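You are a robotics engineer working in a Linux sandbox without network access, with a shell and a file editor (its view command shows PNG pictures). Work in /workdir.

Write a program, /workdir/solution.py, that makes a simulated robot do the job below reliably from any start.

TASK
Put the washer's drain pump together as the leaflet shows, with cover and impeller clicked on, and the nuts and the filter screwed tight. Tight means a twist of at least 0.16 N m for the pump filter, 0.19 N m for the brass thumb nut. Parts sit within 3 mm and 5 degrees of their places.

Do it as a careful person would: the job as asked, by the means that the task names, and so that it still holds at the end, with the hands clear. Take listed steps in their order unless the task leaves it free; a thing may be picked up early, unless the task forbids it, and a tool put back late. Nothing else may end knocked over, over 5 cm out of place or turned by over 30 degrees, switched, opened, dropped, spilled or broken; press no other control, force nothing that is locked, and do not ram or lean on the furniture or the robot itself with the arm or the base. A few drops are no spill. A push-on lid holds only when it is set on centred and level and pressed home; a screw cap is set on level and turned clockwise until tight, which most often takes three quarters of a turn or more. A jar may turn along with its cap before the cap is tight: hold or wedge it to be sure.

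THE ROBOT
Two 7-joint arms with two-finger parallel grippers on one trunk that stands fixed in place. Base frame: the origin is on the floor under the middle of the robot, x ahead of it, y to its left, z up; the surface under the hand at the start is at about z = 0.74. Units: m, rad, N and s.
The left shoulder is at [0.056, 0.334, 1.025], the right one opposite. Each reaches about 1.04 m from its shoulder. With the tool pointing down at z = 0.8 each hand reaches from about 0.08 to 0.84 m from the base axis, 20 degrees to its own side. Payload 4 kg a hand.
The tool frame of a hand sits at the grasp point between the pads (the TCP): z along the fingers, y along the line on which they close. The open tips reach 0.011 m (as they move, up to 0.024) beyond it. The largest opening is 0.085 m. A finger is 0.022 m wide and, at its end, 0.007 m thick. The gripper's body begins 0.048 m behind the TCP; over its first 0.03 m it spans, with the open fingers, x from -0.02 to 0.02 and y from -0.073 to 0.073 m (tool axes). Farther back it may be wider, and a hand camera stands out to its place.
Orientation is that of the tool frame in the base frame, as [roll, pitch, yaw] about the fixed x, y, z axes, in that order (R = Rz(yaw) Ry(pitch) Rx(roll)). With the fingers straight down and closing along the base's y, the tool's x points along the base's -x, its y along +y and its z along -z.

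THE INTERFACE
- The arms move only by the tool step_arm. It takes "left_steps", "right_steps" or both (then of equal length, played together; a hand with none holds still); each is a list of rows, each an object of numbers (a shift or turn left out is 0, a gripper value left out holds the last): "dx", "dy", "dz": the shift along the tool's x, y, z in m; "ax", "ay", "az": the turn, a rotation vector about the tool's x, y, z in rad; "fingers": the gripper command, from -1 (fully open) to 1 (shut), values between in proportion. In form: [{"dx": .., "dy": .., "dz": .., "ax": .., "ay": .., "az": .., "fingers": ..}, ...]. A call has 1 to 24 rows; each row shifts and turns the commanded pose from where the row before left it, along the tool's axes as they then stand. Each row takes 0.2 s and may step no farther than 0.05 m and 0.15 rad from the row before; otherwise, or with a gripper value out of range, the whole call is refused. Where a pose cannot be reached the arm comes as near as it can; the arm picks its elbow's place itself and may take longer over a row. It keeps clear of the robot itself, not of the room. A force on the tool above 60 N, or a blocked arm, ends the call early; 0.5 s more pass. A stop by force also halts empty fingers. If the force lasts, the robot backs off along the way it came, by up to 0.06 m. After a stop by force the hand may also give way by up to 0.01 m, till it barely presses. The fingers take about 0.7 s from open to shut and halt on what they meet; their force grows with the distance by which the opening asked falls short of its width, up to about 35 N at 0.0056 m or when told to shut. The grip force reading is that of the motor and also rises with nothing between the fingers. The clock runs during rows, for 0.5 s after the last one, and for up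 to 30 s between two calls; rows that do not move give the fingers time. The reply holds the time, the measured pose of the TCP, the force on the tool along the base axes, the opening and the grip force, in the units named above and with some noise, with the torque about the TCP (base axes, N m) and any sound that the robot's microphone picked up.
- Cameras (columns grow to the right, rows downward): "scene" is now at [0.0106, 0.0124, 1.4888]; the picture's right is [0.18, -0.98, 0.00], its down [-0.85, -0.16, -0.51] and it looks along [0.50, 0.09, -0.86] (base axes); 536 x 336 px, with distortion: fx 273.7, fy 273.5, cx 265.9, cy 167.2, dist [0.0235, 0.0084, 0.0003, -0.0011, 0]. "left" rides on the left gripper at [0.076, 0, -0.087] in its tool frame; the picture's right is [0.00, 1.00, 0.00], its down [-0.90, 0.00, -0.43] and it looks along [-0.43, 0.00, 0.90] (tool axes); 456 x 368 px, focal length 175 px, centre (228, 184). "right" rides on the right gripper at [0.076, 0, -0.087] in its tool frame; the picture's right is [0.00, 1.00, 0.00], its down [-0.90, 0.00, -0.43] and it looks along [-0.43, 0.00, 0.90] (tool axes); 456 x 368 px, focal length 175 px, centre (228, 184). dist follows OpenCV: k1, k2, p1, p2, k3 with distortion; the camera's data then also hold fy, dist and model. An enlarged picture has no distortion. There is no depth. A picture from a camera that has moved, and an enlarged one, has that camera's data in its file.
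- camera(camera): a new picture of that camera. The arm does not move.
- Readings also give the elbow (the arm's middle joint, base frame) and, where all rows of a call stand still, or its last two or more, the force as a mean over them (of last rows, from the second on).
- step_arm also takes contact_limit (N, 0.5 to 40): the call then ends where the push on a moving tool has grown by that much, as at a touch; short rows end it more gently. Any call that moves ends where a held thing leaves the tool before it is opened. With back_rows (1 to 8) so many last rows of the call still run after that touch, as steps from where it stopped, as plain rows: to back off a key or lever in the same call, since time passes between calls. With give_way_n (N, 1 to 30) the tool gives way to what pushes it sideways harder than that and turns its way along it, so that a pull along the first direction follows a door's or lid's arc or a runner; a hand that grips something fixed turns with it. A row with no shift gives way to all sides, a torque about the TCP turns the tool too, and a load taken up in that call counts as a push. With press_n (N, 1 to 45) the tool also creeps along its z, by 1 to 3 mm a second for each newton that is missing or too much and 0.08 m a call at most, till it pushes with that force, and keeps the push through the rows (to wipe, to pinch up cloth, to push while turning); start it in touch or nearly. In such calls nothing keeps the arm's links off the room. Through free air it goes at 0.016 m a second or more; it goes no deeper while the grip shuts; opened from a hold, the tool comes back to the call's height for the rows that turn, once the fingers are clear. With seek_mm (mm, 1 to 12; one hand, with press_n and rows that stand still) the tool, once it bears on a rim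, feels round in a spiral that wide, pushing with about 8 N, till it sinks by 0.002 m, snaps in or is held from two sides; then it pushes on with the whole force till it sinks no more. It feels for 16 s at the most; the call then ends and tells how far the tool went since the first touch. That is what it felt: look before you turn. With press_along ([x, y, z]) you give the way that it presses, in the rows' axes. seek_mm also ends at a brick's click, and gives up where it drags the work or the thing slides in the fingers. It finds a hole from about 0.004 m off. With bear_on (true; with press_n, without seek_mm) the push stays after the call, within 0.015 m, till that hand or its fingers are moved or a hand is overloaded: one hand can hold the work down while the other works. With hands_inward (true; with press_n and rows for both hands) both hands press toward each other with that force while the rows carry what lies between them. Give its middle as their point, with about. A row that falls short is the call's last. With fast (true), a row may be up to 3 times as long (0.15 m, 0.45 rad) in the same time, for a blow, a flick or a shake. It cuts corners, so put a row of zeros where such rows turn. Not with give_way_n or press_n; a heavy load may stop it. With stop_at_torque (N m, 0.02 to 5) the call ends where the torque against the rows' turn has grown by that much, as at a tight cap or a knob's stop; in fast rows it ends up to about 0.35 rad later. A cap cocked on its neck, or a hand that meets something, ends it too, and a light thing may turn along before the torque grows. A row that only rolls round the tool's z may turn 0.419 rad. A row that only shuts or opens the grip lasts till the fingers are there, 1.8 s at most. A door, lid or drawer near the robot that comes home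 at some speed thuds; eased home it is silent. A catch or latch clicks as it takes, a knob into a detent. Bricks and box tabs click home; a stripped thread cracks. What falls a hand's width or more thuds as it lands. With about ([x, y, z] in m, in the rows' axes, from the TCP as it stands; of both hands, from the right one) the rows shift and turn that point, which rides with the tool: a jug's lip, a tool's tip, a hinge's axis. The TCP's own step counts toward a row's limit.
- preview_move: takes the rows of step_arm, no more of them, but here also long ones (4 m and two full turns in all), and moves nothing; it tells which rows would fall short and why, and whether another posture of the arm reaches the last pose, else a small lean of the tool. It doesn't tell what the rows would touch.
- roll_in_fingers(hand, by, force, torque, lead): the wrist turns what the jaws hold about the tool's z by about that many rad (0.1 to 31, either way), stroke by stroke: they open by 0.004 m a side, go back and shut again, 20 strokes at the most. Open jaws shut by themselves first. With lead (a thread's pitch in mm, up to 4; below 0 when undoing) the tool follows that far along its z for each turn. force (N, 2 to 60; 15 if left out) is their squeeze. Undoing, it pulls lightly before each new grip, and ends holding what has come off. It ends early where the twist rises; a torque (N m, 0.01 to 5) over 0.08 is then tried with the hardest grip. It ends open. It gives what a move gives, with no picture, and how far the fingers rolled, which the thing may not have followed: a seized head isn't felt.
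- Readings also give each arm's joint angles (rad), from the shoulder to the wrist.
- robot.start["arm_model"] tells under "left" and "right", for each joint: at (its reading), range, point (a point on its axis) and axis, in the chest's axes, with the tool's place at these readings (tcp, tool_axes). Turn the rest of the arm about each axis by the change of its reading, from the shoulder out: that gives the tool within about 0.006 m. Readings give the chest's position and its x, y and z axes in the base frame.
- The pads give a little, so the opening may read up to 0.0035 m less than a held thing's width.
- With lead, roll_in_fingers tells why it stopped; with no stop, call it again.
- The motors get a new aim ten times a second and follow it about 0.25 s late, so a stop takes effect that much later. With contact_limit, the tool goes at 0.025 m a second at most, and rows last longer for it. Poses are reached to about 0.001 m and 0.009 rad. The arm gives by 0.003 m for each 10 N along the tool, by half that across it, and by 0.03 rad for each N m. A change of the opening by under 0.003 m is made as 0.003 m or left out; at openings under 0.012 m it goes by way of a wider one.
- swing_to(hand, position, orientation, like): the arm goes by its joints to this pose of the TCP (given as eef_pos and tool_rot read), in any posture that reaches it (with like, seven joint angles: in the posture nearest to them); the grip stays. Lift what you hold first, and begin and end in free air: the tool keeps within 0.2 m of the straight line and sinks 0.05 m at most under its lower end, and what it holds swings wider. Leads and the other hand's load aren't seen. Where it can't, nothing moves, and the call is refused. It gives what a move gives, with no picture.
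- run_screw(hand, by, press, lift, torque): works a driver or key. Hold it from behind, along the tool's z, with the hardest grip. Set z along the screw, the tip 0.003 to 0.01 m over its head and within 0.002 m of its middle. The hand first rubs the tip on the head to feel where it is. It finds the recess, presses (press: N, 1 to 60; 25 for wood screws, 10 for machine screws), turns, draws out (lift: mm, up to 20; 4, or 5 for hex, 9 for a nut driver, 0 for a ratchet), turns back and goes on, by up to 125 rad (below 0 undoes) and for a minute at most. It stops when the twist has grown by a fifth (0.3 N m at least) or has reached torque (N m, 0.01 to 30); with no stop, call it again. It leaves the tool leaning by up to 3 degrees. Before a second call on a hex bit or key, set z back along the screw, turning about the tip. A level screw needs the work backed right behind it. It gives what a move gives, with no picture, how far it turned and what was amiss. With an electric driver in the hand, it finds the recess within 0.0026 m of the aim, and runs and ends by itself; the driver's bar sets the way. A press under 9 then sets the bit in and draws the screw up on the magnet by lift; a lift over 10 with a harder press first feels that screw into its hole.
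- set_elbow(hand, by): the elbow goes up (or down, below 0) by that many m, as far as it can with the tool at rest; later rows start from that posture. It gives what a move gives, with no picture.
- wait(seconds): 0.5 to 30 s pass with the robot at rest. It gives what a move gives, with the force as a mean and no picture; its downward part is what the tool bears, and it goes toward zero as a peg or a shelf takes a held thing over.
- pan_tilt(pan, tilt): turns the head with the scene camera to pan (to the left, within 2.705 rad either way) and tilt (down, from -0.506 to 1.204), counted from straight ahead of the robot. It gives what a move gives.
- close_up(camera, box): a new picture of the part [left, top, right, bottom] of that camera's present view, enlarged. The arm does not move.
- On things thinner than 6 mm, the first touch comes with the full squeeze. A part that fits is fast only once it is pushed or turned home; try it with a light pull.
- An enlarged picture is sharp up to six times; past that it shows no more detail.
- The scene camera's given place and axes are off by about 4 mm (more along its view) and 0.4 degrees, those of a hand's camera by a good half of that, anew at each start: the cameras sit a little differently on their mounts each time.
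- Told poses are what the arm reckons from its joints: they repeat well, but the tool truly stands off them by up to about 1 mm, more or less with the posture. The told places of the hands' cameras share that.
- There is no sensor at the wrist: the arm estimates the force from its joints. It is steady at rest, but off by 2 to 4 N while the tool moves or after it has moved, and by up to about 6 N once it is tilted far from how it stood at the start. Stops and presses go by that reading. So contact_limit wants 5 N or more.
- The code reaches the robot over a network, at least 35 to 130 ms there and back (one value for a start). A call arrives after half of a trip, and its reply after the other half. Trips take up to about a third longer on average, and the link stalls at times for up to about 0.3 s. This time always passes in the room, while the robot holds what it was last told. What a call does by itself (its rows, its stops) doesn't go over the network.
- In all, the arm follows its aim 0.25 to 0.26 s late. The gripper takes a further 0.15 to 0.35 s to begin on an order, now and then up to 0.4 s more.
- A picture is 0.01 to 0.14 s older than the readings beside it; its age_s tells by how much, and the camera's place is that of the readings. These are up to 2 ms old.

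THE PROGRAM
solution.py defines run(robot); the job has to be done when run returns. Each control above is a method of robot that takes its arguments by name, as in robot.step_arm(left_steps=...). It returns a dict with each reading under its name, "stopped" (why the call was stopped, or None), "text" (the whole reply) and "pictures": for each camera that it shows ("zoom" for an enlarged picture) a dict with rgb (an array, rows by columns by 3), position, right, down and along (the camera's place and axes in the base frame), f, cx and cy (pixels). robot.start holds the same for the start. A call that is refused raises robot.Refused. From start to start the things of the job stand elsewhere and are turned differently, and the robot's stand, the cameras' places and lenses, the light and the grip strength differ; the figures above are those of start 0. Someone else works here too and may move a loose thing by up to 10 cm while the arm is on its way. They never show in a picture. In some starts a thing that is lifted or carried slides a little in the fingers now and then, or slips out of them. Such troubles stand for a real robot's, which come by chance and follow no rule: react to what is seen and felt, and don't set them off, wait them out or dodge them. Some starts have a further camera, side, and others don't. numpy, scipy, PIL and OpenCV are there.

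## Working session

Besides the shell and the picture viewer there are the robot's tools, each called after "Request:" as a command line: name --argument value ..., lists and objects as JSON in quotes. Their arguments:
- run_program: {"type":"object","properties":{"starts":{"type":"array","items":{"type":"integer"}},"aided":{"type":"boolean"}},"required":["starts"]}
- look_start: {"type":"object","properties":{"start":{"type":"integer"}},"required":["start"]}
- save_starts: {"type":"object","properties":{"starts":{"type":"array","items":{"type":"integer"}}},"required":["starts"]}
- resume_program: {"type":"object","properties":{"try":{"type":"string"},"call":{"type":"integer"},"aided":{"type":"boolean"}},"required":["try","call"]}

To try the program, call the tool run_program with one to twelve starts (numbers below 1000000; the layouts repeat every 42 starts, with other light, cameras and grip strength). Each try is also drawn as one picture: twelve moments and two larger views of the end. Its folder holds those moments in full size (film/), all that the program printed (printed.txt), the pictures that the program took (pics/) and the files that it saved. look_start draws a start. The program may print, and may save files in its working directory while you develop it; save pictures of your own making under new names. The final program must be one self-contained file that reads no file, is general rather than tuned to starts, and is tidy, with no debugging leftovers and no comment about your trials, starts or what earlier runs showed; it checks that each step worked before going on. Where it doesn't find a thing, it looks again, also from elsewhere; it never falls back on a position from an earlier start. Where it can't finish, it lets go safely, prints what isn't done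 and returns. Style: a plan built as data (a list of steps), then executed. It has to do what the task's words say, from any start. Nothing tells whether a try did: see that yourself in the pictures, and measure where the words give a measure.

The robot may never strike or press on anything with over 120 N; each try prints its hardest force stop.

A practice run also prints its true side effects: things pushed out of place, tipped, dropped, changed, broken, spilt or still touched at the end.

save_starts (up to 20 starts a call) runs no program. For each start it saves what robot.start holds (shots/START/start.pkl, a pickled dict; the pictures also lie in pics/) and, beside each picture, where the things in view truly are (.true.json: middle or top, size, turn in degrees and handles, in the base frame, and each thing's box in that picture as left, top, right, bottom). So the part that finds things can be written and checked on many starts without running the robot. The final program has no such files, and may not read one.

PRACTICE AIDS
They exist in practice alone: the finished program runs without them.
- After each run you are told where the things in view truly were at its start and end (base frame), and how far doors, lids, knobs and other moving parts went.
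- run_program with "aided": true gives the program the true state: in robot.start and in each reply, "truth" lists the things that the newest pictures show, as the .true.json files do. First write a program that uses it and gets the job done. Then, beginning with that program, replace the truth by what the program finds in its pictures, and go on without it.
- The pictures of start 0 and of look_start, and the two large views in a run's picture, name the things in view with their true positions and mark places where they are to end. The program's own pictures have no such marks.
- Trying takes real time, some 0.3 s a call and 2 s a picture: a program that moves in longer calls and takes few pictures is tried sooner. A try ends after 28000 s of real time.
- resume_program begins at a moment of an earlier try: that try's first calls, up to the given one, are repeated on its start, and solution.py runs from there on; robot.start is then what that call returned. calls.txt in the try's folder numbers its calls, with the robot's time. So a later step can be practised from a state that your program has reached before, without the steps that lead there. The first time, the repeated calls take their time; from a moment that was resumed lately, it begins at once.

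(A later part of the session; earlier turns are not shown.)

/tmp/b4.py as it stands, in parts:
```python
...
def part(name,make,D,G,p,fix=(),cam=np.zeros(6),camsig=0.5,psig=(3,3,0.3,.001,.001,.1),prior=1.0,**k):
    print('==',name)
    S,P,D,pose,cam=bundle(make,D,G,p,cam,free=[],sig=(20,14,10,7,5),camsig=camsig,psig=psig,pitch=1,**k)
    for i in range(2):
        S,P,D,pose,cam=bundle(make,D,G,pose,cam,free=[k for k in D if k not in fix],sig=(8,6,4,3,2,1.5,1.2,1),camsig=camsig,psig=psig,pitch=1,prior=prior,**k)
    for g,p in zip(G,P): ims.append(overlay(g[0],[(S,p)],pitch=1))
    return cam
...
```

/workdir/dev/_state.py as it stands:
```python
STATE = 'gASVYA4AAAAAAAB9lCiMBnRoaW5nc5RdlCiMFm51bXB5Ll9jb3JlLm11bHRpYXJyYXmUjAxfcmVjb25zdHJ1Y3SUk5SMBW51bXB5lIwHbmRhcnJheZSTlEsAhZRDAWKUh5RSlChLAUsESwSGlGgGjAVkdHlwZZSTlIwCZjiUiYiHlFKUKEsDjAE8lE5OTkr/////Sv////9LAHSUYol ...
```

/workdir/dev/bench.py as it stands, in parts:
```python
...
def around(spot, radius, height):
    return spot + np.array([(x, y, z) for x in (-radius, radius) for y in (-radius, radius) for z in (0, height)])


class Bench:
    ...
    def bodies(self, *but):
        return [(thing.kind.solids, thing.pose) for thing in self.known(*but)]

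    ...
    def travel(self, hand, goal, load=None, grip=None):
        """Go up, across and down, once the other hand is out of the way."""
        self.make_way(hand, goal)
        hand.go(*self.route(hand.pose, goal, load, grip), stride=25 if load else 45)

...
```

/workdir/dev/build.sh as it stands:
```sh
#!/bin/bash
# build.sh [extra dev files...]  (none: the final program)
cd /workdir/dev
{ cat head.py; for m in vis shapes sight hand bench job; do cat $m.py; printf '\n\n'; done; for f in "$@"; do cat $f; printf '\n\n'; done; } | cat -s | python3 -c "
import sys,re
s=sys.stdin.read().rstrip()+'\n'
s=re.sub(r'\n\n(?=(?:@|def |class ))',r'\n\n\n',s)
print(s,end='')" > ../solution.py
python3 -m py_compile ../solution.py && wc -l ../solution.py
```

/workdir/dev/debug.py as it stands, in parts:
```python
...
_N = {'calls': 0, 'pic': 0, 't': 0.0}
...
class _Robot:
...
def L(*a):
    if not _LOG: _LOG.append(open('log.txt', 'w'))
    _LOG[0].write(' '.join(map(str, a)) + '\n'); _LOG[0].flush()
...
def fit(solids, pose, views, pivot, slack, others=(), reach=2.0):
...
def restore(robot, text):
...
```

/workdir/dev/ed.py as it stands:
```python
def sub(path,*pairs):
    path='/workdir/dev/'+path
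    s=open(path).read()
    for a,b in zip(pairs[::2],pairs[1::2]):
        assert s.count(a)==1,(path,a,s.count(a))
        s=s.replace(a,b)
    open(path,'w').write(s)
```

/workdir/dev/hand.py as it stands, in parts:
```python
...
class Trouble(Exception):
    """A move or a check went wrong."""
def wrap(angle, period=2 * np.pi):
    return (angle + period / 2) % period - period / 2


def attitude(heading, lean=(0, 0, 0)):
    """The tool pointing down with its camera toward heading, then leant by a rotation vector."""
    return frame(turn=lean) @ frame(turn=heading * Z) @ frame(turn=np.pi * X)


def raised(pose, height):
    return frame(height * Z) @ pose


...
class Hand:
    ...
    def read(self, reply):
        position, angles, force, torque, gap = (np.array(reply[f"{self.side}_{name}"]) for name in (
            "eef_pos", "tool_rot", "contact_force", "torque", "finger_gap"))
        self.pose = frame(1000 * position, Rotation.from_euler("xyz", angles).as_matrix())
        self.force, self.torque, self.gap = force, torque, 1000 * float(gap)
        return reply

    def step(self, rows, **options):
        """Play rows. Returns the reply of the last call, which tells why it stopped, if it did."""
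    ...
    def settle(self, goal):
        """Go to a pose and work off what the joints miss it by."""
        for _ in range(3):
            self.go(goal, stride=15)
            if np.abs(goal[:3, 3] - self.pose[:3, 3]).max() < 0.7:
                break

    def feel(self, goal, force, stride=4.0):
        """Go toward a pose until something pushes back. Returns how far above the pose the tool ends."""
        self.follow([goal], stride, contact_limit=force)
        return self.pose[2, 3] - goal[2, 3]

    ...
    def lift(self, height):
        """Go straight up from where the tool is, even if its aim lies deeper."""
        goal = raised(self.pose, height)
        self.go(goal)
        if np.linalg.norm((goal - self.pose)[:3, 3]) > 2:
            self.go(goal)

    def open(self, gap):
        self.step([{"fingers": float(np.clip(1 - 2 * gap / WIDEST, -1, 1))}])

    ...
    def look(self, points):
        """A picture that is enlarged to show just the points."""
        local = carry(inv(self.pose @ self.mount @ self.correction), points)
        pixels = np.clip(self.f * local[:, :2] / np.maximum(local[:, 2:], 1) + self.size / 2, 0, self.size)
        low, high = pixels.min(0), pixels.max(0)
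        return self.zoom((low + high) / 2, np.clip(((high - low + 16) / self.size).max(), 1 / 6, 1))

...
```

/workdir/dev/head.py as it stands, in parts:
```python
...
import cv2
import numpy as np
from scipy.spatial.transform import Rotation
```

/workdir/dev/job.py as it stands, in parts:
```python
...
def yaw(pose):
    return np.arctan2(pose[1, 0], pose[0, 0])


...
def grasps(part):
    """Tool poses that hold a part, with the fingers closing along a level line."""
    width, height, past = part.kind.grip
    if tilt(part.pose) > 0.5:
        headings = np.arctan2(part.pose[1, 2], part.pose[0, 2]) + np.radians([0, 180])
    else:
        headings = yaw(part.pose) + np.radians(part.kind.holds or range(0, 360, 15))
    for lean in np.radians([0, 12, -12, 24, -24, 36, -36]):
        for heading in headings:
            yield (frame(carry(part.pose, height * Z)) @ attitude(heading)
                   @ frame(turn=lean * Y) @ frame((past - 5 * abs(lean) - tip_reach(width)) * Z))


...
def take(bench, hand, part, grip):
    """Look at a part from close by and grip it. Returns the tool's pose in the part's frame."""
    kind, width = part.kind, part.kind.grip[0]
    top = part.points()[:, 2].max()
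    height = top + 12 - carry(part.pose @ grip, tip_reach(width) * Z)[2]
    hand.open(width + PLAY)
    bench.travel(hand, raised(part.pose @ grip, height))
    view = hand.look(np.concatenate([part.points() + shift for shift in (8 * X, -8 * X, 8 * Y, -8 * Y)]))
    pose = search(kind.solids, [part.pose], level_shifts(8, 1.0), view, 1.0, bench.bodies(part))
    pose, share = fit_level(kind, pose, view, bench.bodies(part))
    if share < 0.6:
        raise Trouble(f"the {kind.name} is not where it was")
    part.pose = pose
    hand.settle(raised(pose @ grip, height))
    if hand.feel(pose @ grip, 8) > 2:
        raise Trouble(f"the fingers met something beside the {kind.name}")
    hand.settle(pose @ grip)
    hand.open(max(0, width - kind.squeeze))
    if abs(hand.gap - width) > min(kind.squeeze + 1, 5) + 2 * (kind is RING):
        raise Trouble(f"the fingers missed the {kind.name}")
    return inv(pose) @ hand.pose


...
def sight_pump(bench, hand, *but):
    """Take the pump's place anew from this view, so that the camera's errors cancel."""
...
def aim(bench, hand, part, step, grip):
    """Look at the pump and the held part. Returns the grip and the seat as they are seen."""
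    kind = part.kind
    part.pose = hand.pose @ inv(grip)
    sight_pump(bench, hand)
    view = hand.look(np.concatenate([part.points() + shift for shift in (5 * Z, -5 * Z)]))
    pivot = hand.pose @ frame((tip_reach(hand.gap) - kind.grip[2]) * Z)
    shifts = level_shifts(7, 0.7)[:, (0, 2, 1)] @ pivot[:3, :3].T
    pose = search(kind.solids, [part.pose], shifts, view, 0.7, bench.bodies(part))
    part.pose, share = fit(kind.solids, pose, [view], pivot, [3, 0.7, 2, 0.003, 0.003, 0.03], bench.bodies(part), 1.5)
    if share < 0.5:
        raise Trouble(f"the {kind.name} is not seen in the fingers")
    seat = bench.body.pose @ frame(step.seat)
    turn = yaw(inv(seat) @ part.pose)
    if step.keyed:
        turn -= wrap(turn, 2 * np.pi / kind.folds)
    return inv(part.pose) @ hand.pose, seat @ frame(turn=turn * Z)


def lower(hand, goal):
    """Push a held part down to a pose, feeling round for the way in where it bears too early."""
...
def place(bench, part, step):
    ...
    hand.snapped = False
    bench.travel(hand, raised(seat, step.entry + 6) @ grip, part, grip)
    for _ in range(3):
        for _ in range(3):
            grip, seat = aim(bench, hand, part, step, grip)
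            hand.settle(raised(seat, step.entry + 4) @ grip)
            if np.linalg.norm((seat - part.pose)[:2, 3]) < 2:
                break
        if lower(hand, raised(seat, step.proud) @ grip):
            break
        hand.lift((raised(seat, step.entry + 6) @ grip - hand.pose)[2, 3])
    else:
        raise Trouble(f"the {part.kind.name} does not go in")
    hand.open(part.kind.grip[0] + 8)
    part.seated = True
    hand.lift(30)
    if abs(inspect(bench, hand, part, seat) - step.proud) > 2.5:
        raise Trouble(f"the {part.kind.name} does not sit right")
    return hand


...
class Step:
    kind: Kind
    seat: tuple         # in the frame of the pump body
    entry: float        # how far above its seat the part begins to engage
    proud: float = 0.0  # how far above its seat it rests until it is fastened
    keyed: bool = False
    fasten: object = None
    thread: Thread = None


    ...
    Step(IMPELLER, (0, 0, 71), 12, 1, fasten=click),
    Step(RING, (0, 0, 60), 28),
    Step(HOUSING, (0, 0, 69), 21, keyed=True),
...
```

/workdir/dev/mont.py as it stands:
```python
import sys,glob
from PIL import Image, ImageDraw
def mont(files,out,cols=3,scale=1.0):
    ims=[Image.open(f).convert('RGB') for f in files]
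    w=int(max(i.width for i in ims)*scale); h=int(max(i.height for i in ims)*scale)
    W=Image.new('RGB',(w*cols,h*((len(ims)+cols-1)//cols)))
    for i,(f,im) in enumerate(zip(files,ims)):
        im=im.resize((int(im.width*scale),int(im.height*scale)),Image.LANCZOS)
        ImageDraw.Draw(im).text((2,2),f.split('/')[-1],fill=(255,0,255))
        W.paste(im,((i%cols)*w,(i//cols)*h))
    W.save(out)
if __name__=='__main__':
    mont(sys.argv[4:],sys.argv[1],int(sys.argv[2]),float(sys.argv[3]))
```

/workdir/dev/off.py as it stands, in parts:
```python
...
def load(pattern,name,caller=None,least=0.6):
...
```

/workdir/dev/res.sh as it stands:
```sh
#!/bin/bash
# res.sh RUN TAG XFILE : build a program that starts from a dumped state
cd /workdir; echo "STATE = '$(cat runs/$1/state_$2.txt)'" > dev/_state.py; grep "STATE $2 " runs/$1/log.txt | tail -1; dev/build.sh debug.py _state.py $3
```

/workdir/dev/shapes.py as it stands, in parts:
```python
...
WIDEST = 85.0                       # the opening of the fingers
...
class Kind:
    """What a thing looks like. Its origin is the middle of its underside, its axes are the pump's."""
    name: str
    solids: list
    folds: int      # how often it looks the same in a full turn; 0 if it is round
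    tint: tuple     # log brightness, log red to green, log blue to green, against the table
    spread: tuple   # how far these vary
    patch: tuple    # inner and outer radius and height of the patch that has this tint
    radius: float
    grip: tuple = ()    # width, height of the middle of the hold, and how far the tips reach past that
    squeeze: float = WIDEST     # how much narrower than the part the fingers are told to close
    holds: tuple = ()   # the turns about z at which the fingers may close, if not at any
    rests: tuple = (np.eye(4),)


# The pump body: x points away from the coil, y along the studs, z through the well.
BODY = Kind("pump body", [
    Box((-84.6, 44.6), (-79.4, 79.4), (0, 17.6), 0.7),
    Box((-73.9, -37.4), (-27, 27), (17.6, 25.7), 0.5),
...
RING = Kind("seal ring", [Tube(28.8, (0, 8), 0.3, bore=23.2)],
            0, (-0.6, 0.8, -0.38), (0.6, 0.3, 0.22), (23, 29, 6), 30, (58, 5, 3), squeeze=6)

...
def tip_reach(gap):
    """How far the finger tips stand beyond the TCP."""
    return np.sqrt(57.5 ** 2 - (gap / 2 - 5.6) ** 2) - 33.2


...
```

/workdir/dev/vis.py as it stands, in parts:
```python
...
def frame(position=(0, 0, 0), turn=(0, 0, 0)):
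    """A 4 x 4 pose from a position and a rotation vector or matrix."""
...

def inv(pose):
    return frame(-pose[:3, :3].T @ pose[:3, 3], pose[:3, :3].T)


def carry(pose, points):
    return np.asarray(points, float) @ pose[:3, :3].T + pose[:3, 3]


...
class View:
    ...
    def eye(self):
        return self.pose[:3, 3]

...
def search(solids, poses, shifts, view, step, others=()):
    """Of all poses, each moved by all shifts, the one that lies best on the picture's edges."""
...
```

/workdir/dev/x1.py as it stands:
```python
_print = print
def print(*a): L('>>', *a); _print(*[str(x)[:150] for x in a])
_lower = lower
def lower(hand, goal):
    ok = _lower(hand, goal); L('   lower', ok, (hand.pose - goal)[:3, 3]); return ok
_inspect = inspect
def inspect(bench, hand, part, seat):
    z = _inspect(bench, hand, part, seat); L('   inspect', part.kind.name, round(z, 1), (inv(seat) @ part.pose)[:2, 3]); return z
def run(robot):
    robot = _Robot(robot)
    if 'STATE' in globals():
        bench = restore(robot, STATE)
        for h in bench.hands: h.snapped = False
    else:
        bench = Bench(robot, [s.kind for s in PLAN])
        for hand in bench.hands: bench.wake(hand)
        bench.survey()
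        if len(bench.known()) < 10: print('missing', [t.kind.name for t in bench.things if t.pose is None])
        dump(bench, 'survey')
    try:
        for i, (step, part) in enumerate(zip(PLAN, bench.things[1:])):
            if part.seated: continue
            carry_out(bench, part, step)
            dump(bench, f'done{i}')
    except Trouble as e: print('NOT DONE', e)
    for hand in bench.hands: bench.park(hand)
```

View /tmp/m.jpg

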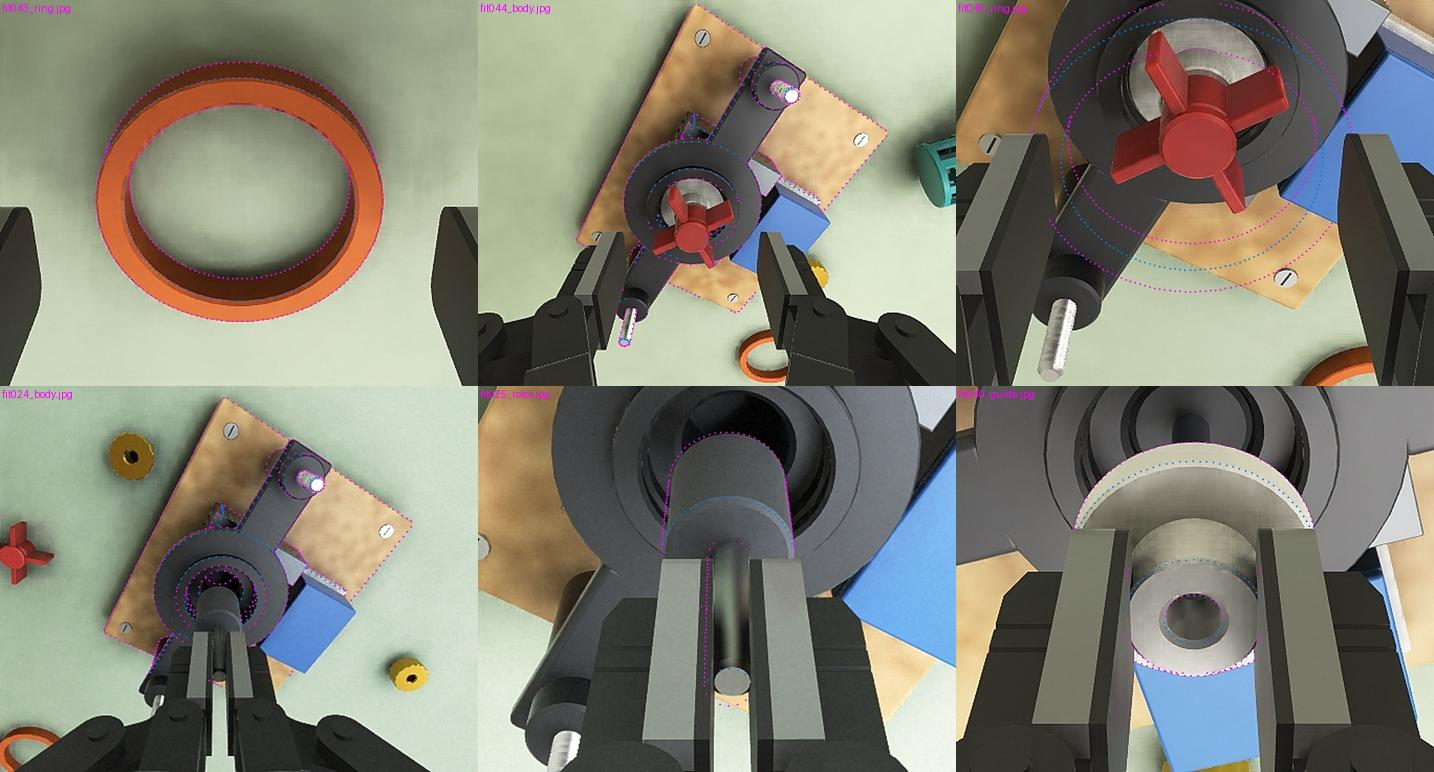

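```bash
cd /workdir/dev; cat > x3.py <<'E'
def snap(hand, name, pts):
    v = hand.look(pts); cv2.imwrite(name + '.jpg', v.rgb.astype(np.uint8)[..., ::-1])
def run(robot):
    robot = _Robot(robot)
    bench = restore(robot, STATE)
    hand = bench.hands[0]; part = bench.things[5]
    pose = frame((455.0, 184.6, 740))
    pts = around(pose[:3, 3], 42, 10)
    at = pose @ attitude(0)
    hand.open(72)
    bench.travel(hand, raised(at, 40))
    hand.settle(raised(at, 23.5))
    for g in (58, 54, 50, 45, 40, 30):
        hand.open(g); hand.step([{}] * 3); snap(hand, f'g{g}', pts)
    hand.lift(30); snap(hand, 'lifted', pts + 20 * Z)
    for g in (40, 46, 50, 54):
        hand.open(g); hand.step([{}] * 3); snap(hand, f'h{g}', pts + 20 * Z)
E
./res.sh 016_start1 done3 x3.py
```

```text
STATE done3 after call 140
1181 ../solution.py
```

Request:
resume_program --try "016_start1" --call 140 --aided true

```text
start 1: the program ran to its end; ended at 199 s after 35 calls; force stops 0; side effects: none; picture: runs/017_start1/film.png
truly, at the start (base frame, m): magnet rotor middle [0.403, 0.325, 0.767], turned -40.0 degrees; shaft guide middle [0.483, 0.268, 0.748], turned 151.0 degrees; seal ring middle [0.454, 0.184, 0.744], turned 112.0 degrees; pump housing middle [0.682, -0.103, 0.776], turned 91.0 degrees; coil cover middle [0.411, 0.088, 0.751], turned 120.0 degrees; impeller middle [0.628, 0.233, 0.748], turned -118.0 degrees; pump filter middle [0.457, -0.029, 0.766], turned 54.0 degrees; brass thumb nut middle [0.769, -0.24, 0.747], turned -149.0 degrees; brass thumb nut middle [0.484, 0.099, 0.747], turned 97.0 degrees
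truly, at the end (base frame, m): magnet rotor middle [0.6, 0.07, 0.795], turned -36.0 degrees; shaft guide middle [0.6, 0.07, 0.802], turned 137.0 degrees; seal ring middle [0.455, 0.184, 0.744], turned 111.0 degrees; pump housing middle [0.682, -0.103, 0.776], turned 91.0 degrees; coil cover middle [0.544, 0.07, 0.777], turned 90.0 degrees; impeller middle [0.6, 0.07, 0.819], turned -123.0 degrees; pump filter middle [0.457, -0.029, 0.766], turned 54.0 degrees; brass thumb nut middle [0.769, -0.24, 0.747], turned -149.0 degrees; brass thumb nut middle [0.484, 0.099, 0.747], turned 97.0 degrees; drain pump leaflet middle [0.866, 0.017, 0.873], turned -90.0 degrees
```

```bash
cd /workdir/runs/017_start1; cut -c1-200 log.txt; python3 ../../dev/mont.py /tmp/m.jpg 4 0.75 g58.jpg g54.jpg g50.jpg g45.jpg g40.jpg g30.jpg lifted.jpg h40.jpg h46.jpg h50.jpg h54.jpg
```

```text
#1 t170 step_ l n1  p[603.4  68.7 141.2] h16 f[-0.2  0.1 -0.2] tz-0.140 g72.4/0 
#2 t172 step_ l n8  p[455.  184.8  39.5] h0 f[ 1.5 -0.4  0.8] tz-0.120 g72.4/0 
#3 t173 step_ l n2  p[454.7 184.6  23.6] h0 f[1.1 0.3 1.5] tz-0.060 g72.4/0 
#4 t174 step_ l n1  p[455.1 184.6  23.7] h0 f[1.2 0.4 0.6] tz-0.070 g58.4/0 
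#5 t175 step_ l n3  p[455.1 184.6  23.6] h0 f[1.2 0.4 0.6] tz-0.060 g58.4/0 
#7 t176 step_ l n1  p[455.  184.6  23.8] h0 f[1.3 0.3 0.4] tz-0.080 g52.4/1 
#8 t178 step_ l n3  p[455.  184.6  23.8] h0 f[1.2 0.3 0.8] tz-0.080 g54.8/1 
#10 t180 step_ l n1  p[454.9 184.7  23.7] h0 f[1.2 0.3 0.2] tz-0.090 g50.0/1 
#11 t181 step_ l n3  p[454.9 184.7  23.7] h0 f[1.1 0.3 0.3] tz-0.090 g50.4/1 
#13 t182 step_ l n1  p[454.9 184.7  23.8] h0 f[1.3 0.2 0.4] tz-0.080 g45.2/1 
#14 t183 step_ l n3  p[454.9 184.7  23.8] h0 f[1.1 0.2 0.5] tz-0.080 g45.2/1 
#16 t184 step_ l n1  p[454.9 184.7  24. ] h0 f[1.1 0.3 0.8] tz-0.090 g40.8/2 
#17 t186 step_ l n3  p[454.9 184.7  24. ] h0 f[1.  0.2 0.8] tz-0.080 g40.8/2 
#19 t187 step_ l n1  p[455.  185.   24.2] h0 f[0.6 0.4 1.3] tz-0.050 g30.4/11 
#20 t188 step_ l n3  p[455.1 184.8  24.1] h0 f[0.8 0.5 0.2] tz-0.050 g32.0/7 
#22 t189 step_ l n1  p[455.8 184.9  54.8] h-0 f[ 0.2 -0.4 -0.2] tz-0.210 g32.0/7 
#24 t190 step_ l n1  p[455.7 184.8  54. ] h-0 f[ 0.3 -0.3 -0.2] tz-0.200 g40.4/2 
#25 t192 step_ l n3  p[455.8 184.8  54.1] h-0 f[ 0.2 -0.3 -0.1] tz-0.210 g40.4/2 
#27 t193 step_ l n1  p[455.7 184.8  54.1] h-0 f[ 0.3 -0.3  0. ] tz-0.200 g46.4/0 
#28 t194 step_ l n3  p[455.7 184.8  54.1] h-0 f[ 0.3 -0.3  0. ] tz-0.200 g46.4/0 
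#30 t195 step_ l n1  p[455.7 184.8  54.1] h-0 f[ 0.3 -0.3  0. ] tz-0.200 g50.4/0 
#31 t196 step_ l n3  p[455.7 184.8  54.1] h-0 f[ 0.3 -0.3  0. ] tz-0.190 g50.4/0 
#33 t198 step_ l n1  p[455.7 184.8  54.1] h-0 f[ 0.3 -0.4  0. ] tz-0.200 g54.4/0 
#34 t199 step_ l n3  p[455.7 184.8  54.1] h-0 f[ 0.3 -0.3 -0.1] tz-0.200 g54.4/0 
```

View /tmp/m.jpg

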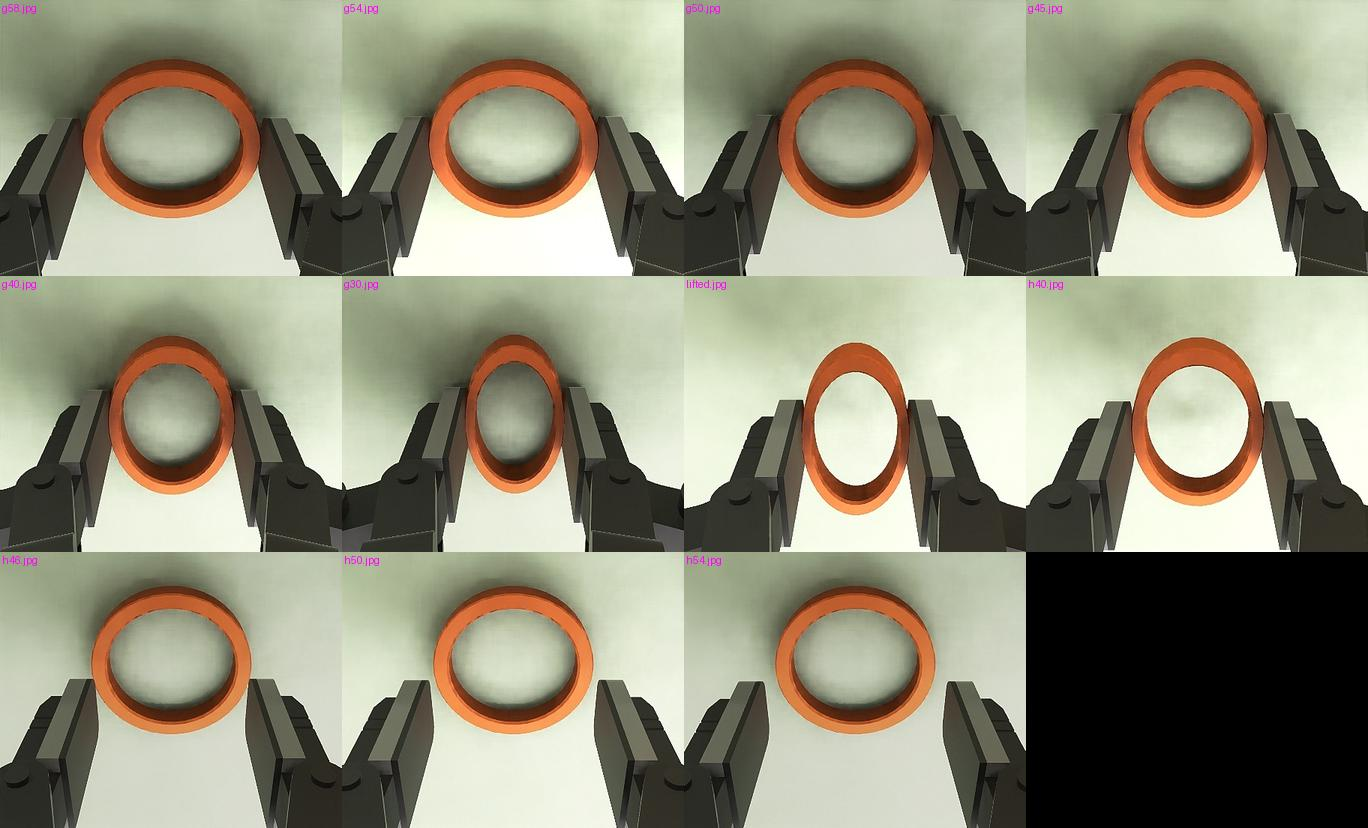

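```bash
cd /workdir/dev; cat > x3.py <<'E'
def snap(hand, name, pts):
    v = hand.look(pts); cv2.imwrite(name + '.jpg', v.rgb.astype(np.uint8)[..., ::-1])
def run(robot):
    robot = _Robot(robot)
    bench = restore(robot, STATE)
    hand = bench.hands[0]; part = bench.things[5]
    pose = frame((455.0, 184.6, 740))
    at = pose @ attitude(0)
    hand.open(72)
    bench.travel(hand, raised(at, 40))
    hand.settle(raised(at, 24.5))
    hand.open(37); hand.step([{}] * 3)
    grip = inv(pose) @ hand.pose
    hd = yaw(bench.things[4].pose); hd = wrap(hd + np.pi / 4, np.pi / 2); L('heading', np.degrees(hd))
    seat = lambda: frame(carry(bench.body.pose, (0, 0, 60)), hd * Z)
    bench.travel(hand, raised(seat(), 36) @ grip, part, grip)
    part.pose = hand.pose @ inv(grip)
    sight_pump(bench, hand)
    hand.settle(raised(seat(), 32) @ grip)
    pts = around(seat()[:3, 3], 42, 30)
    snap(hand, 'a', pts)
    hand.feel(raised(seat(), 0) @ grip, 5, 2); snap(hand, 'b', pts)
    for g in (41, 44, 47, 55, 66):
        hand.open(g); hand.step([{}] * 3); snap(hand, f'h{g}', pts)
    hand.lift(20); snap(hand, 'z', pts)
E
./res.sh 016_start1 done3 x3.py
```

```text
STATE done3 after call 140
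1189 ../solution.py
```

Request:
resume_program --try "016_start1" --call 140 --aided true

```text
start 1: the program ran to its end; ended at 195 s after 28 calls; force stops 0; side effects: none; picture: runs/018_start1/film.png
truly, at the start (base frame, m): magnet rotor middle [0.403, 0.325, 0.767], turned -40.0 degrees; shaft guide middle [0.483, 0.268, 0.748], turned 151.0 degrees; seal ring middle [0.454, 0.184, 0.744], turned 112.0 degrees; pump housing middle [0.682, -0.103, 0.776], turned 91.0 degrees; coil cover middle [0.411, 0.088, 0.751], turned 120.0 degrees; impeller middle [0.628, 0.233, 0.748], turned -118.0 degrees; pump filter middle [0.457, -0.029, 0.766], turned 54.0 degrees; brass thumb nut middle [0.769, -0.24, 0.747], turned -149.0 degrees; brass thumb nut middle [0.484, 0.099, 0.747], turned 97.0 degrees
truly, at the end (base frame, m): shaft guide middle [0.6, 0.07, 0.802], turned 137.0 degrees; seal ring middle [0.6, 0.07, 0.804], turned 127.0 degrees; pump housing middle [0.682, -0.103, 0.776], turned 91.0 degrees; coil cover middle [0.544, 0.07, 0.777], turned 90.0 degrees; impeller middle [0.6, 0.07, 0.819], turned -123.0 degrees; pump filter middle [0.457, -0.029, 0.766], turned 54.0 degrees; brass thumb nut middle [0.769, -0.24, 0.747], turned -149.0 degrees; brass thumb nut middle [0.484, 0.099, 0.747], turned 97.0 degrees; drain pump leaflet middle [0.866, 0.017, 0.873], turned -90.0 degrees
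```

```bash
cd /workdir/runs/018_start1; cut -c1-200 log.txt; python3 ../../dev/mont.py /tmp/m.jpg 4 0.75 a.jpg b.jpg h41.jpg h44.jpg h47.jpg h55.jpg h66.jpg z.jpg
```

```text
#1 t170 step_ l n1  p[603.4  68.7 141.2] h16 f[-0.2  0.1 -0.2] tz-0.140 g72.4/0 
#2 t172 step_ l n8  p[454.8 185.   39.6] h0 f[ 1.6 -0.6  0.9] tz-0.060 g72.4/0 
#3 t173 step_ l n2  p[454.9 184.7  24.5] h0 f[ 0.9 -0.2  1.3] tz-0.040 g72.4/0 
#4 t174 step_ l n1  p[455.1 184.6  25.3] h0 f[ 0.7 -0.4  3.6] tz-0.060 g36.4/4 
#5 t176 step_ l n3  p[455.1 184.6  25.2] h0 f[ 0.9 -0.3  3.3] tz-0.050 g36.4/4 
heading 11.997072476886228
#6 t179 step_ l n14  p[601.   70.1 122.1] h12 f[ 1.7  0.8 -1.1] tz-0.120 g36.4/3 
   fit1 body share 0.81 at [601.4  70.7   0.7] rot [ 0.1 -0.2  0. ] moved [ 0.4 -0.   0.1] [ 0. -0. -0.]
#8 t180 step_ l n1  p[601.5  70.2 117.7] h12 f[ 1.8  1.2 -0.5] tz-0.100 g36.4/3 
#10 t182 step_ l n16 {'contact_limit': 5} p[602.1  70.4 110.8] h12 f[0.7 1.1 1.3] tz-0.060 g36.4/4 stopped in row 6 (left hand): TOUCH
#12 t183 step_ l n1  p[602.1  70.5 110.8] h12 f[0.6 1.2 0.8] tz-0.060 g41.6/2 
#13 t184 step_ l n3  p[602.1  70.4 110.8] h12 f[0.6 1.2 0.8] tz-0.060 g41.6/1 
#15 t185 step_ l n1  p[601.6  70.5 110.6] h12 f[0.6 1.1 0.5] tz-0.150 g44.4/0 
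#16 t187 step_ l n3  p[601.6  70.5 110.6] h12 f[0.6 1.2 0.6] tz-0.140 g44.4/0 
#18 t188 step_ l n1  p[601.6  70.5 110.6] h12 f[0.6 1.2 0.6] tz-0.140 g47.6/0 
#19 t189 step_ l n3  p[601.6  70.5 110.6] h12 f[0.6 1.2 0.6] tz-0.150 g47.6/0 
#21 t190 step_ l n1  p[601.6  70.5 110.6] h12 f[0.6 1.2 0.6] tz-0.140 g55.6/0 
#22 t192 step_ l n3  p[601.6  70.5 110.6] h12 f[0.6 1.2 0.6] tz-0.150 g55.6/0 
#24 t193 step_ l n1  p[601.6  70.5 110.6] h12 f[0.5 1.2 0.7] tz-0.150 g66.4/0 
#25 t194 step_ l n3  p[601.6  70.5 110.6] h12 f[0.5 1.2 0.7] tz-0.150 g66.4/0 
#27 t195 step_ l n1  p[600.6  70.8 130. ] h12 f[0.9 0.8 0.9] tz-0.110 g66.4/0 
```

View /tmp/m.jpg

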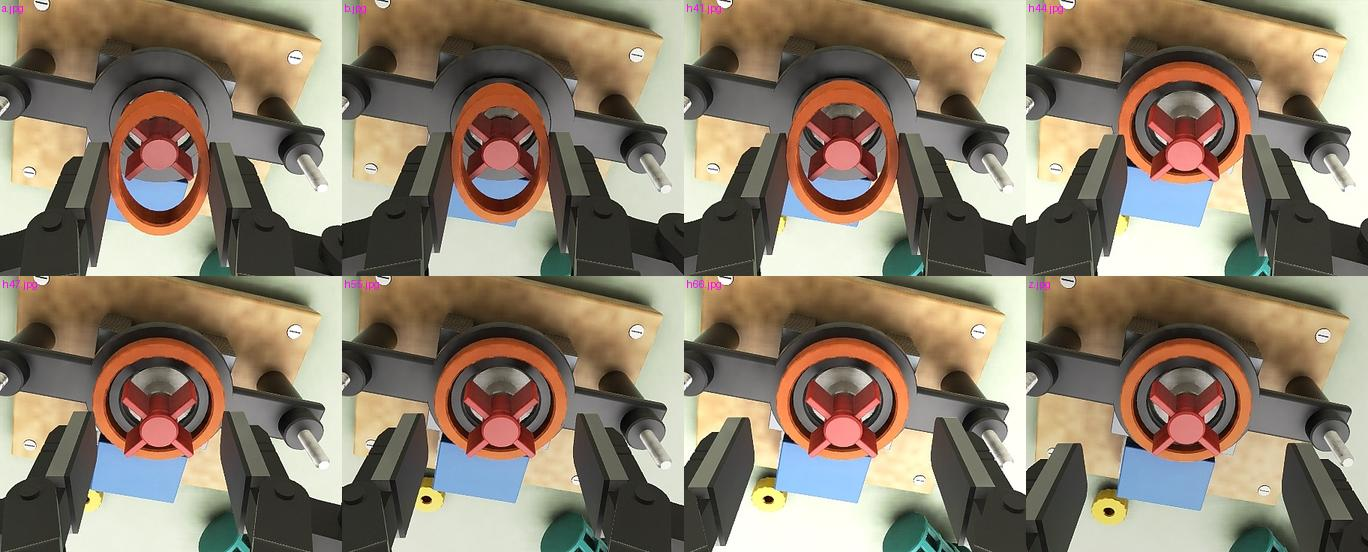

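```bash
cd /workdir
ls shots/3 shots/3/pics; python3 -c "
import json,glob
d=json.load(open(glob.glob('shots/3/pics/*scene*.true.json')[0]))
d=d if isinstance(d,list) else d.get('things',d)
for t in d[:12]: print(json.dumps(t)[:420])
"; cat dev/off.py
```

```text
shots/3:
pics
start.pkl

shots/3/pics:
000_left.json
000_left.png
000_left.true.json
000_right.json
000_right.png
000_right.true.json
000_scene.json
000_scene.png
000_scene.true.json
{"name": "magnet rotor", "centre": [0.425, -0.079, 0.767], "size": [0.02, 0.02, 0.055], "yaw": -108.0, "tilt": 0, "foot_top_z": [0.74, 0.795], "box": [301, 183, 306, 192]}
{"name": "shaft guide", "centre": [0.348, 0.176, 0.748], "size": [0.032, 0.032, 0.016], "yaw": -26.0, "tilt": 0, "foot_top_z": [0.74, 0.756], "box": [230, 195, 238, 204]}
{"name": "seal ring", "centre": [0.65, 0.253, 0.744], "size": [0.058, 0.058, 0.009], "yaw": 101.0, "tilt": 0, "foot_top_z": [0.74, 0.749], "box": [225, 131, 238, 142]}
{"name": "pump housing", "centre": [0.643, -0.211, 0.776], "size": [0.156, 0.092, 0.072], "yaw": -83.0, "tilt": 0, "foot_top_z": [0.74, 0.812], "box": [318, 133, 355, 157]}
{"name": "coil cover", "centre": [0.624, 0.365, 0.751], "size": [0.049, 0.035, 0.022], "yaw": 136.0, "tilt": 0, "foot_top_z": [0.74, 0.762], "box": [198, 131, 213, 144]}
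{"name": "impeller", "centre": [0.713, 0.078, 0.748], "size": [0.038, 0.038, 0.017], "yaw": -163.0, "tilt": 0, "foot_top_z": [0.74, 0.757], "box": [268, 126, 276, 134]}
{"name": "pump filter", "centre": [0.453, -0.238, 0.766], "size": [0.058, 0.058, 0.07], "yaw": -147.0, "tilt": 79, "foot_top_z": [0.731, 0.801], "box": [338, 174, 357, 196]}
{"name": "brass thumb nut", "centre": [0.674, -0.01, 0.747], "size": [0.025, 0.025, 0.014], "yaw": 115.0, "tilt": 0, "foot_top_z": [0.74, 0.754], "box": [288, 136, 293, 141]}
{"name": "brass thumb nut", "centre": [0.434, 0.026, 0.747], "size": [0.025, 0.025, 0.014], "yaw": -147.0, "tilt": 0, "foot_top_z": [0.74, 0.754], "box": [273, 180, 280, 187]}
import sys,pickle,json,glob,time
sys.path.insert(0,'/workdir/dev')
from meas import *
np.set_printoptions(precision=2,suppress=True,linewidth=170)
exec(open('/workdir/dev/shapes.py').read())
STARTS=[0,1,2,3,5,8,9,11,12,14,16,19]
def survey(s): return pickle.load(open(f'/workdir/runs/008_start{s}/survey.pkl','rb'))
def truths(s):
    d={}
    for f in sorted(glob.glob(f'/workdir/shots/{s}/pics/*.true.json')):
        for t in json.load(open(f))['things']: d[(t['name'].split()[-1],tuple(t['centre']))]=t
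    return [(k[0],t) for k,t in d.items()]
def toolpose(r,side): return frame(np.array(r[side+'_eef_pos'])*1000,Rotation.from_euler('xyz',r[side+'_tool_rot']).as_matrix())
exec(open('/workdir/dev/sight.py').read())
KINDS=dict(body=BODY,housing=HOUSING,filter=FILTER,cover=COVER,ring=RING,impeller=IMPELLER,guide=GUIDE,nut=NUT,rotor=ROTOR)
def calib(d,side):
    v=View(d['pic']); tool=toolpose(d['r'],side)
    g=np.arange(-7,7.1,0.7); sh=np.array([(a,b,c) for a in g for b in g for c in np.arange(-9,9.1,1.5)])@v.pose[:3,:3].T
    p=search(PADS,[tool],sh,v,0.8)
    p,share=fit(PADS,p,[v],v.pose,[3,3,4,.001,.001,.004],reach=1.0)
    return inv(v.told)@tool@inv(p)@v.told
def views(s):
    S=survey(s); out=[]
    for side in('left','right'):
        C=calib(S[side,0,2],side)
        for k in (1,0):
            for j in (0,1):
                d=S[side,k,j]; out.append(View(d['pic'],C,[(gripper(85),toolpose(d['r'],side))]))
    return out
def load(pattern,name,caller=None,least=0.6):
    out=[]
    for f in sorted(glob.glob(pattern)):
        d=pickle.load(open(f,'rb'))
        if d['name']!=name or d['share']<least or (caller and caller not in d['caller']): continue
        c=d['cam']; pic=dict(position=c[:3,3]/1000,right=c[:3,0],down=c[:3,1],along=c[:3,2],f=d['f'],cx=d['centre'][0]+.5,cy=d['centre'][1]+.5,rgb=cv2.imdecode(d['png'],1))
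        v=View(pic,covers=[(gripper(round(d['gap'])),d['tool'])]); v.known=[(KINDS[n].solids,p) for n,p in d['others']]; v.others=v.known+list(v.covers); v.d=d; v.file=f
        out.append(v)
    return out
```

View /workdir/runs/016_start3/fit025_rotor.jpg

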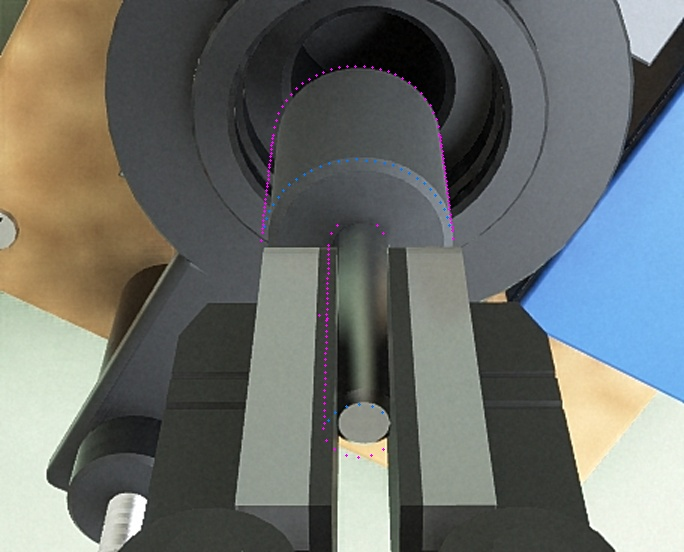

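```bash
cd /workdir/runs; grep -h -B1 "inspect shaft" 016_*/log.txt | cut -c1-150; f() { grep -B1 "inspect $2" $1/log.txt | head -1 | awk -v r=$1 '{printf "%s/fit%03d_%s.jpg ", r, substr($1,4), $2}'; }; python3 ../dev/mont.py /tmp/m.jpg 3 0.7 $(f 016_start1 shaft) $(f 016_start2 shaft) $(f 016_start4 shaft) $(f 016_start1 coil) $(f 016_start1 magnet) $(f 016_start1 impeller)
```

```text
   fit31 guide share 0.61 at [601.   69.2  57.1] rot [  0.4   0.5 -15.2] moved [ 0.1 -0.5  2.2] [ 0.2  0.7 -0.1]
   inspect shaft guide 2.6 [ 0.1 -0.5]
--
   fit39 guide share 0.58 at [650.7  20.4  55.6] rot [  0.6   0.6 164.7] moved [ 0.1 -0.1  2.1] [ 0.5 -0.2 -0. ]
   inspect shaft guide 2.5 [ 0.1 -0.1]
--
   fit48 guide share 0.59 at [600.7  70.5  57. ] rot [ -0.6   0.2 -74.8] moved [-0.6  0.4  3.5] [-0.6 -0.1 -0. ]
   inspect shaft guide 2.5 [-0.6  0.4]
```

View /tmp/m.jpg

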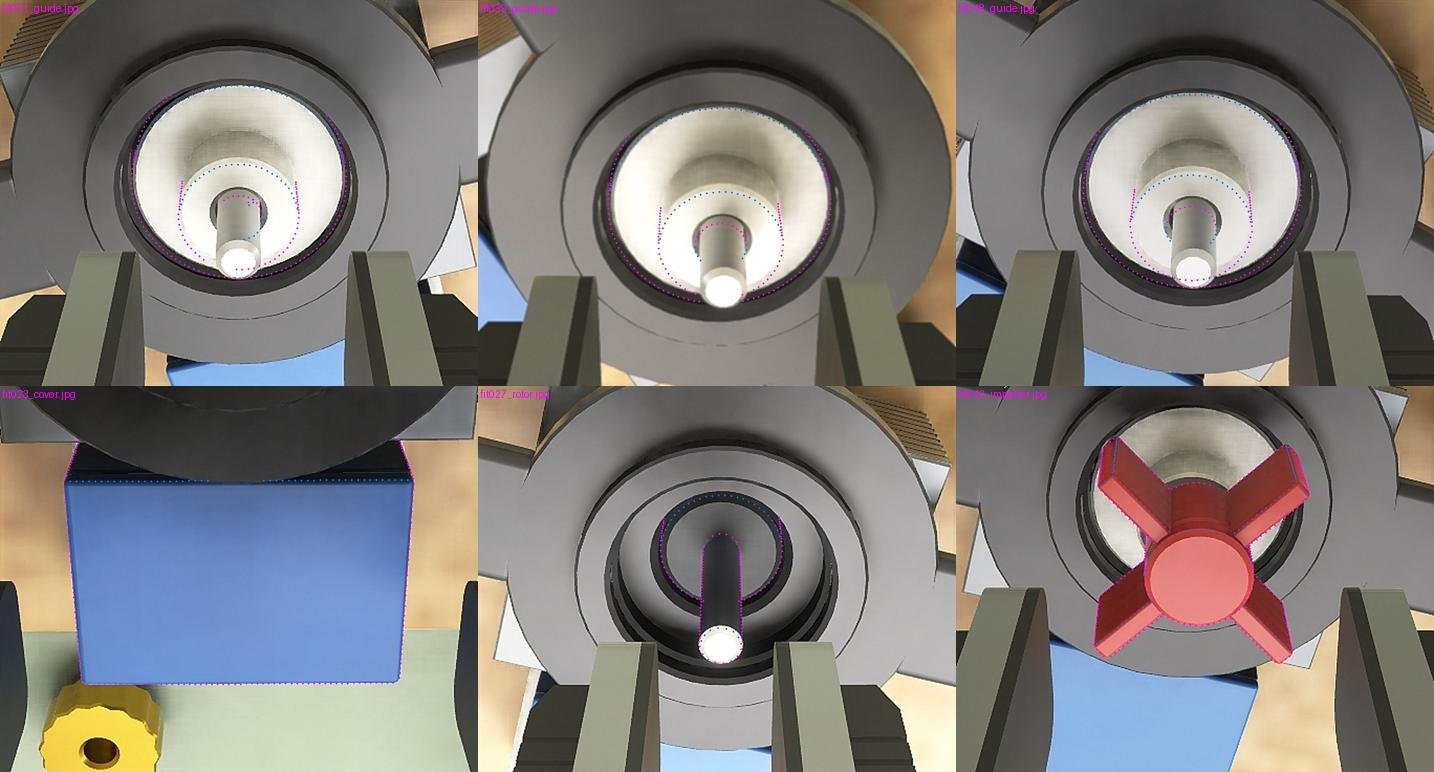

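```bash
cd /workdir/dev; python3 - <<'E'
exec(open('/workdir/dev/ed.py').read())
sub('vis.py', '''def inv(pose):
    return frame(-pose[:3, :3].T @ pose[:3, 3], pose[:3, :3].T)


''', '')
sub('head.py', 'import numpy as np\n', 'import numpy as np\nfrom numpy.linalg import inv\n')
sub('shapes.py', '''    squeeze: float = WIDEST     # how much narrower than the part the fingers are told to close
''', '''    squash: float = 1.0     # the share of its width that is left in the grip
''', '(58, 5, 3), squeeze=6)', '(57.6, 5, 3), squash=0.63)',
'''    rests: tuple = (np.eye(4),)
''', '''    rests: tuple = (np.eye(4),)

    @property
    def held(self):
        return self.grip[0] * self.squash
''')
sub('job.py', "past - 5 * abs(lean) - tip_reach(width)", "past - 5 * abs(lean) - tip_reach(part.kind.held)",
"    width, height, past = part.kind.grip\n", "    _, height, past = part.kind.grip\n",
'''    hand.open(max(0, width - kind.squeeze))
    if abs(hand.gap - width) > min(kind.squeeze + 1, 5) + 2 * (kind is RING):
''', '''    hand.open(kind.held if kind.squash < 1 else 0)
    if abs(hand.gap - kind.held) > 4:
''',
'''    pose = search(kind.solids, [part.pose], shifts, view, 0.7, bench.bodies(part))
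    part.pose, share = fit(kind.solids, pose, [view], pivot, [3, 0.7, 2, 0.003, 0.003, 0.03], bench.bodies(part), 1.5)
    if share < 0.5:
        raise Trouble(f"the {kind.name} is not seen in the fingers")
''', '''    squash = grip @ np.diag([1, kind.squash, 1, 1]) @ inv(grip)
    pose = search(kind.solids, [part.pose @ squash], shifts, view, 0.7, bench.bodies(part))
    pose, share = fit(kind.solids, pose, [view], pivot, [3, 0.7, 2, 0.003, 0.003, 0.03], bench.bodies(part), 1.5)
    if share < 0.3 or abs(hand.gap - kind.held) > 4:
        raise Trouble(f"the {kind.name} is not seen in the fingers")
    part.pose = pose @ inv(squash)
''',
"        if lower(hand, raised(seat, step.proud) @ grip):", "        if lower(hand, raised(seat, step.proud + step.fall) @ grip):",
"    hand.open(part.kind.grip[0] + 8)\n    part.seated", "    if step.fall:\n        hand.open(part.kind.held + 8)\n    hand.open(part.kind.grip[0] + 8)\n    part.seated",
"- step.proud) > 2.5:", "- step.proud) > 4:",
"    keyed: bool = False\n", "    fall: float = 0.0   # how far it slides down by itself once it is let go\n    keyed: bool = False\n",
"Step(RING, (0, 0, 60), 28),", "Step(RING, (0, 0, 60), 28, fall=27),",
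)
open('debug.py','a').write('''
def truth_of(name, near):
    c = [t for t in _N.get('truth', []) if t['name'] == name]
    return min(c, key=lambda t: np.linalg.norm(1000 * np.array(t['centre']) - near)) if c else None
_MID = {'coil cover': 11, 'magnet rotor': 27.5, 'shaft guide': 8, 'impeller': 8.3, 'seal ring': 4.3, 'pump housing': 36, 'brass thumb nut': 7, 'pump filter': 35}
def versus(part, pose, axes):
    mid = carry(pose, _MID[part.kind.name] * Z); t = truth_of(part.kind.name, mid)
    if t is None: return 'no truth'
    return f"{(1000 * np.array(t['centre']) - mid) @ axes[:3, :3]} tilt {t['tilt']} vs {np.degrees(np.arccos(np.clip(pose[2, 2], -1, 1))):.0f}"
_aim = aim
def aim(bench, hand, part, step, grip):
    before = hand.pose @ inv(grip)
    try: return _aim(bench, hand, part, step, grip)
    finally: L('   aim', part.kind.name, 'true-prior', versus(part, before, hand.pose), 'true-fit', versus(part, part.pose, hand.pose))
''')
E
./build.sh debug.py x1.py
```

```text
1208 ../solution.py
```

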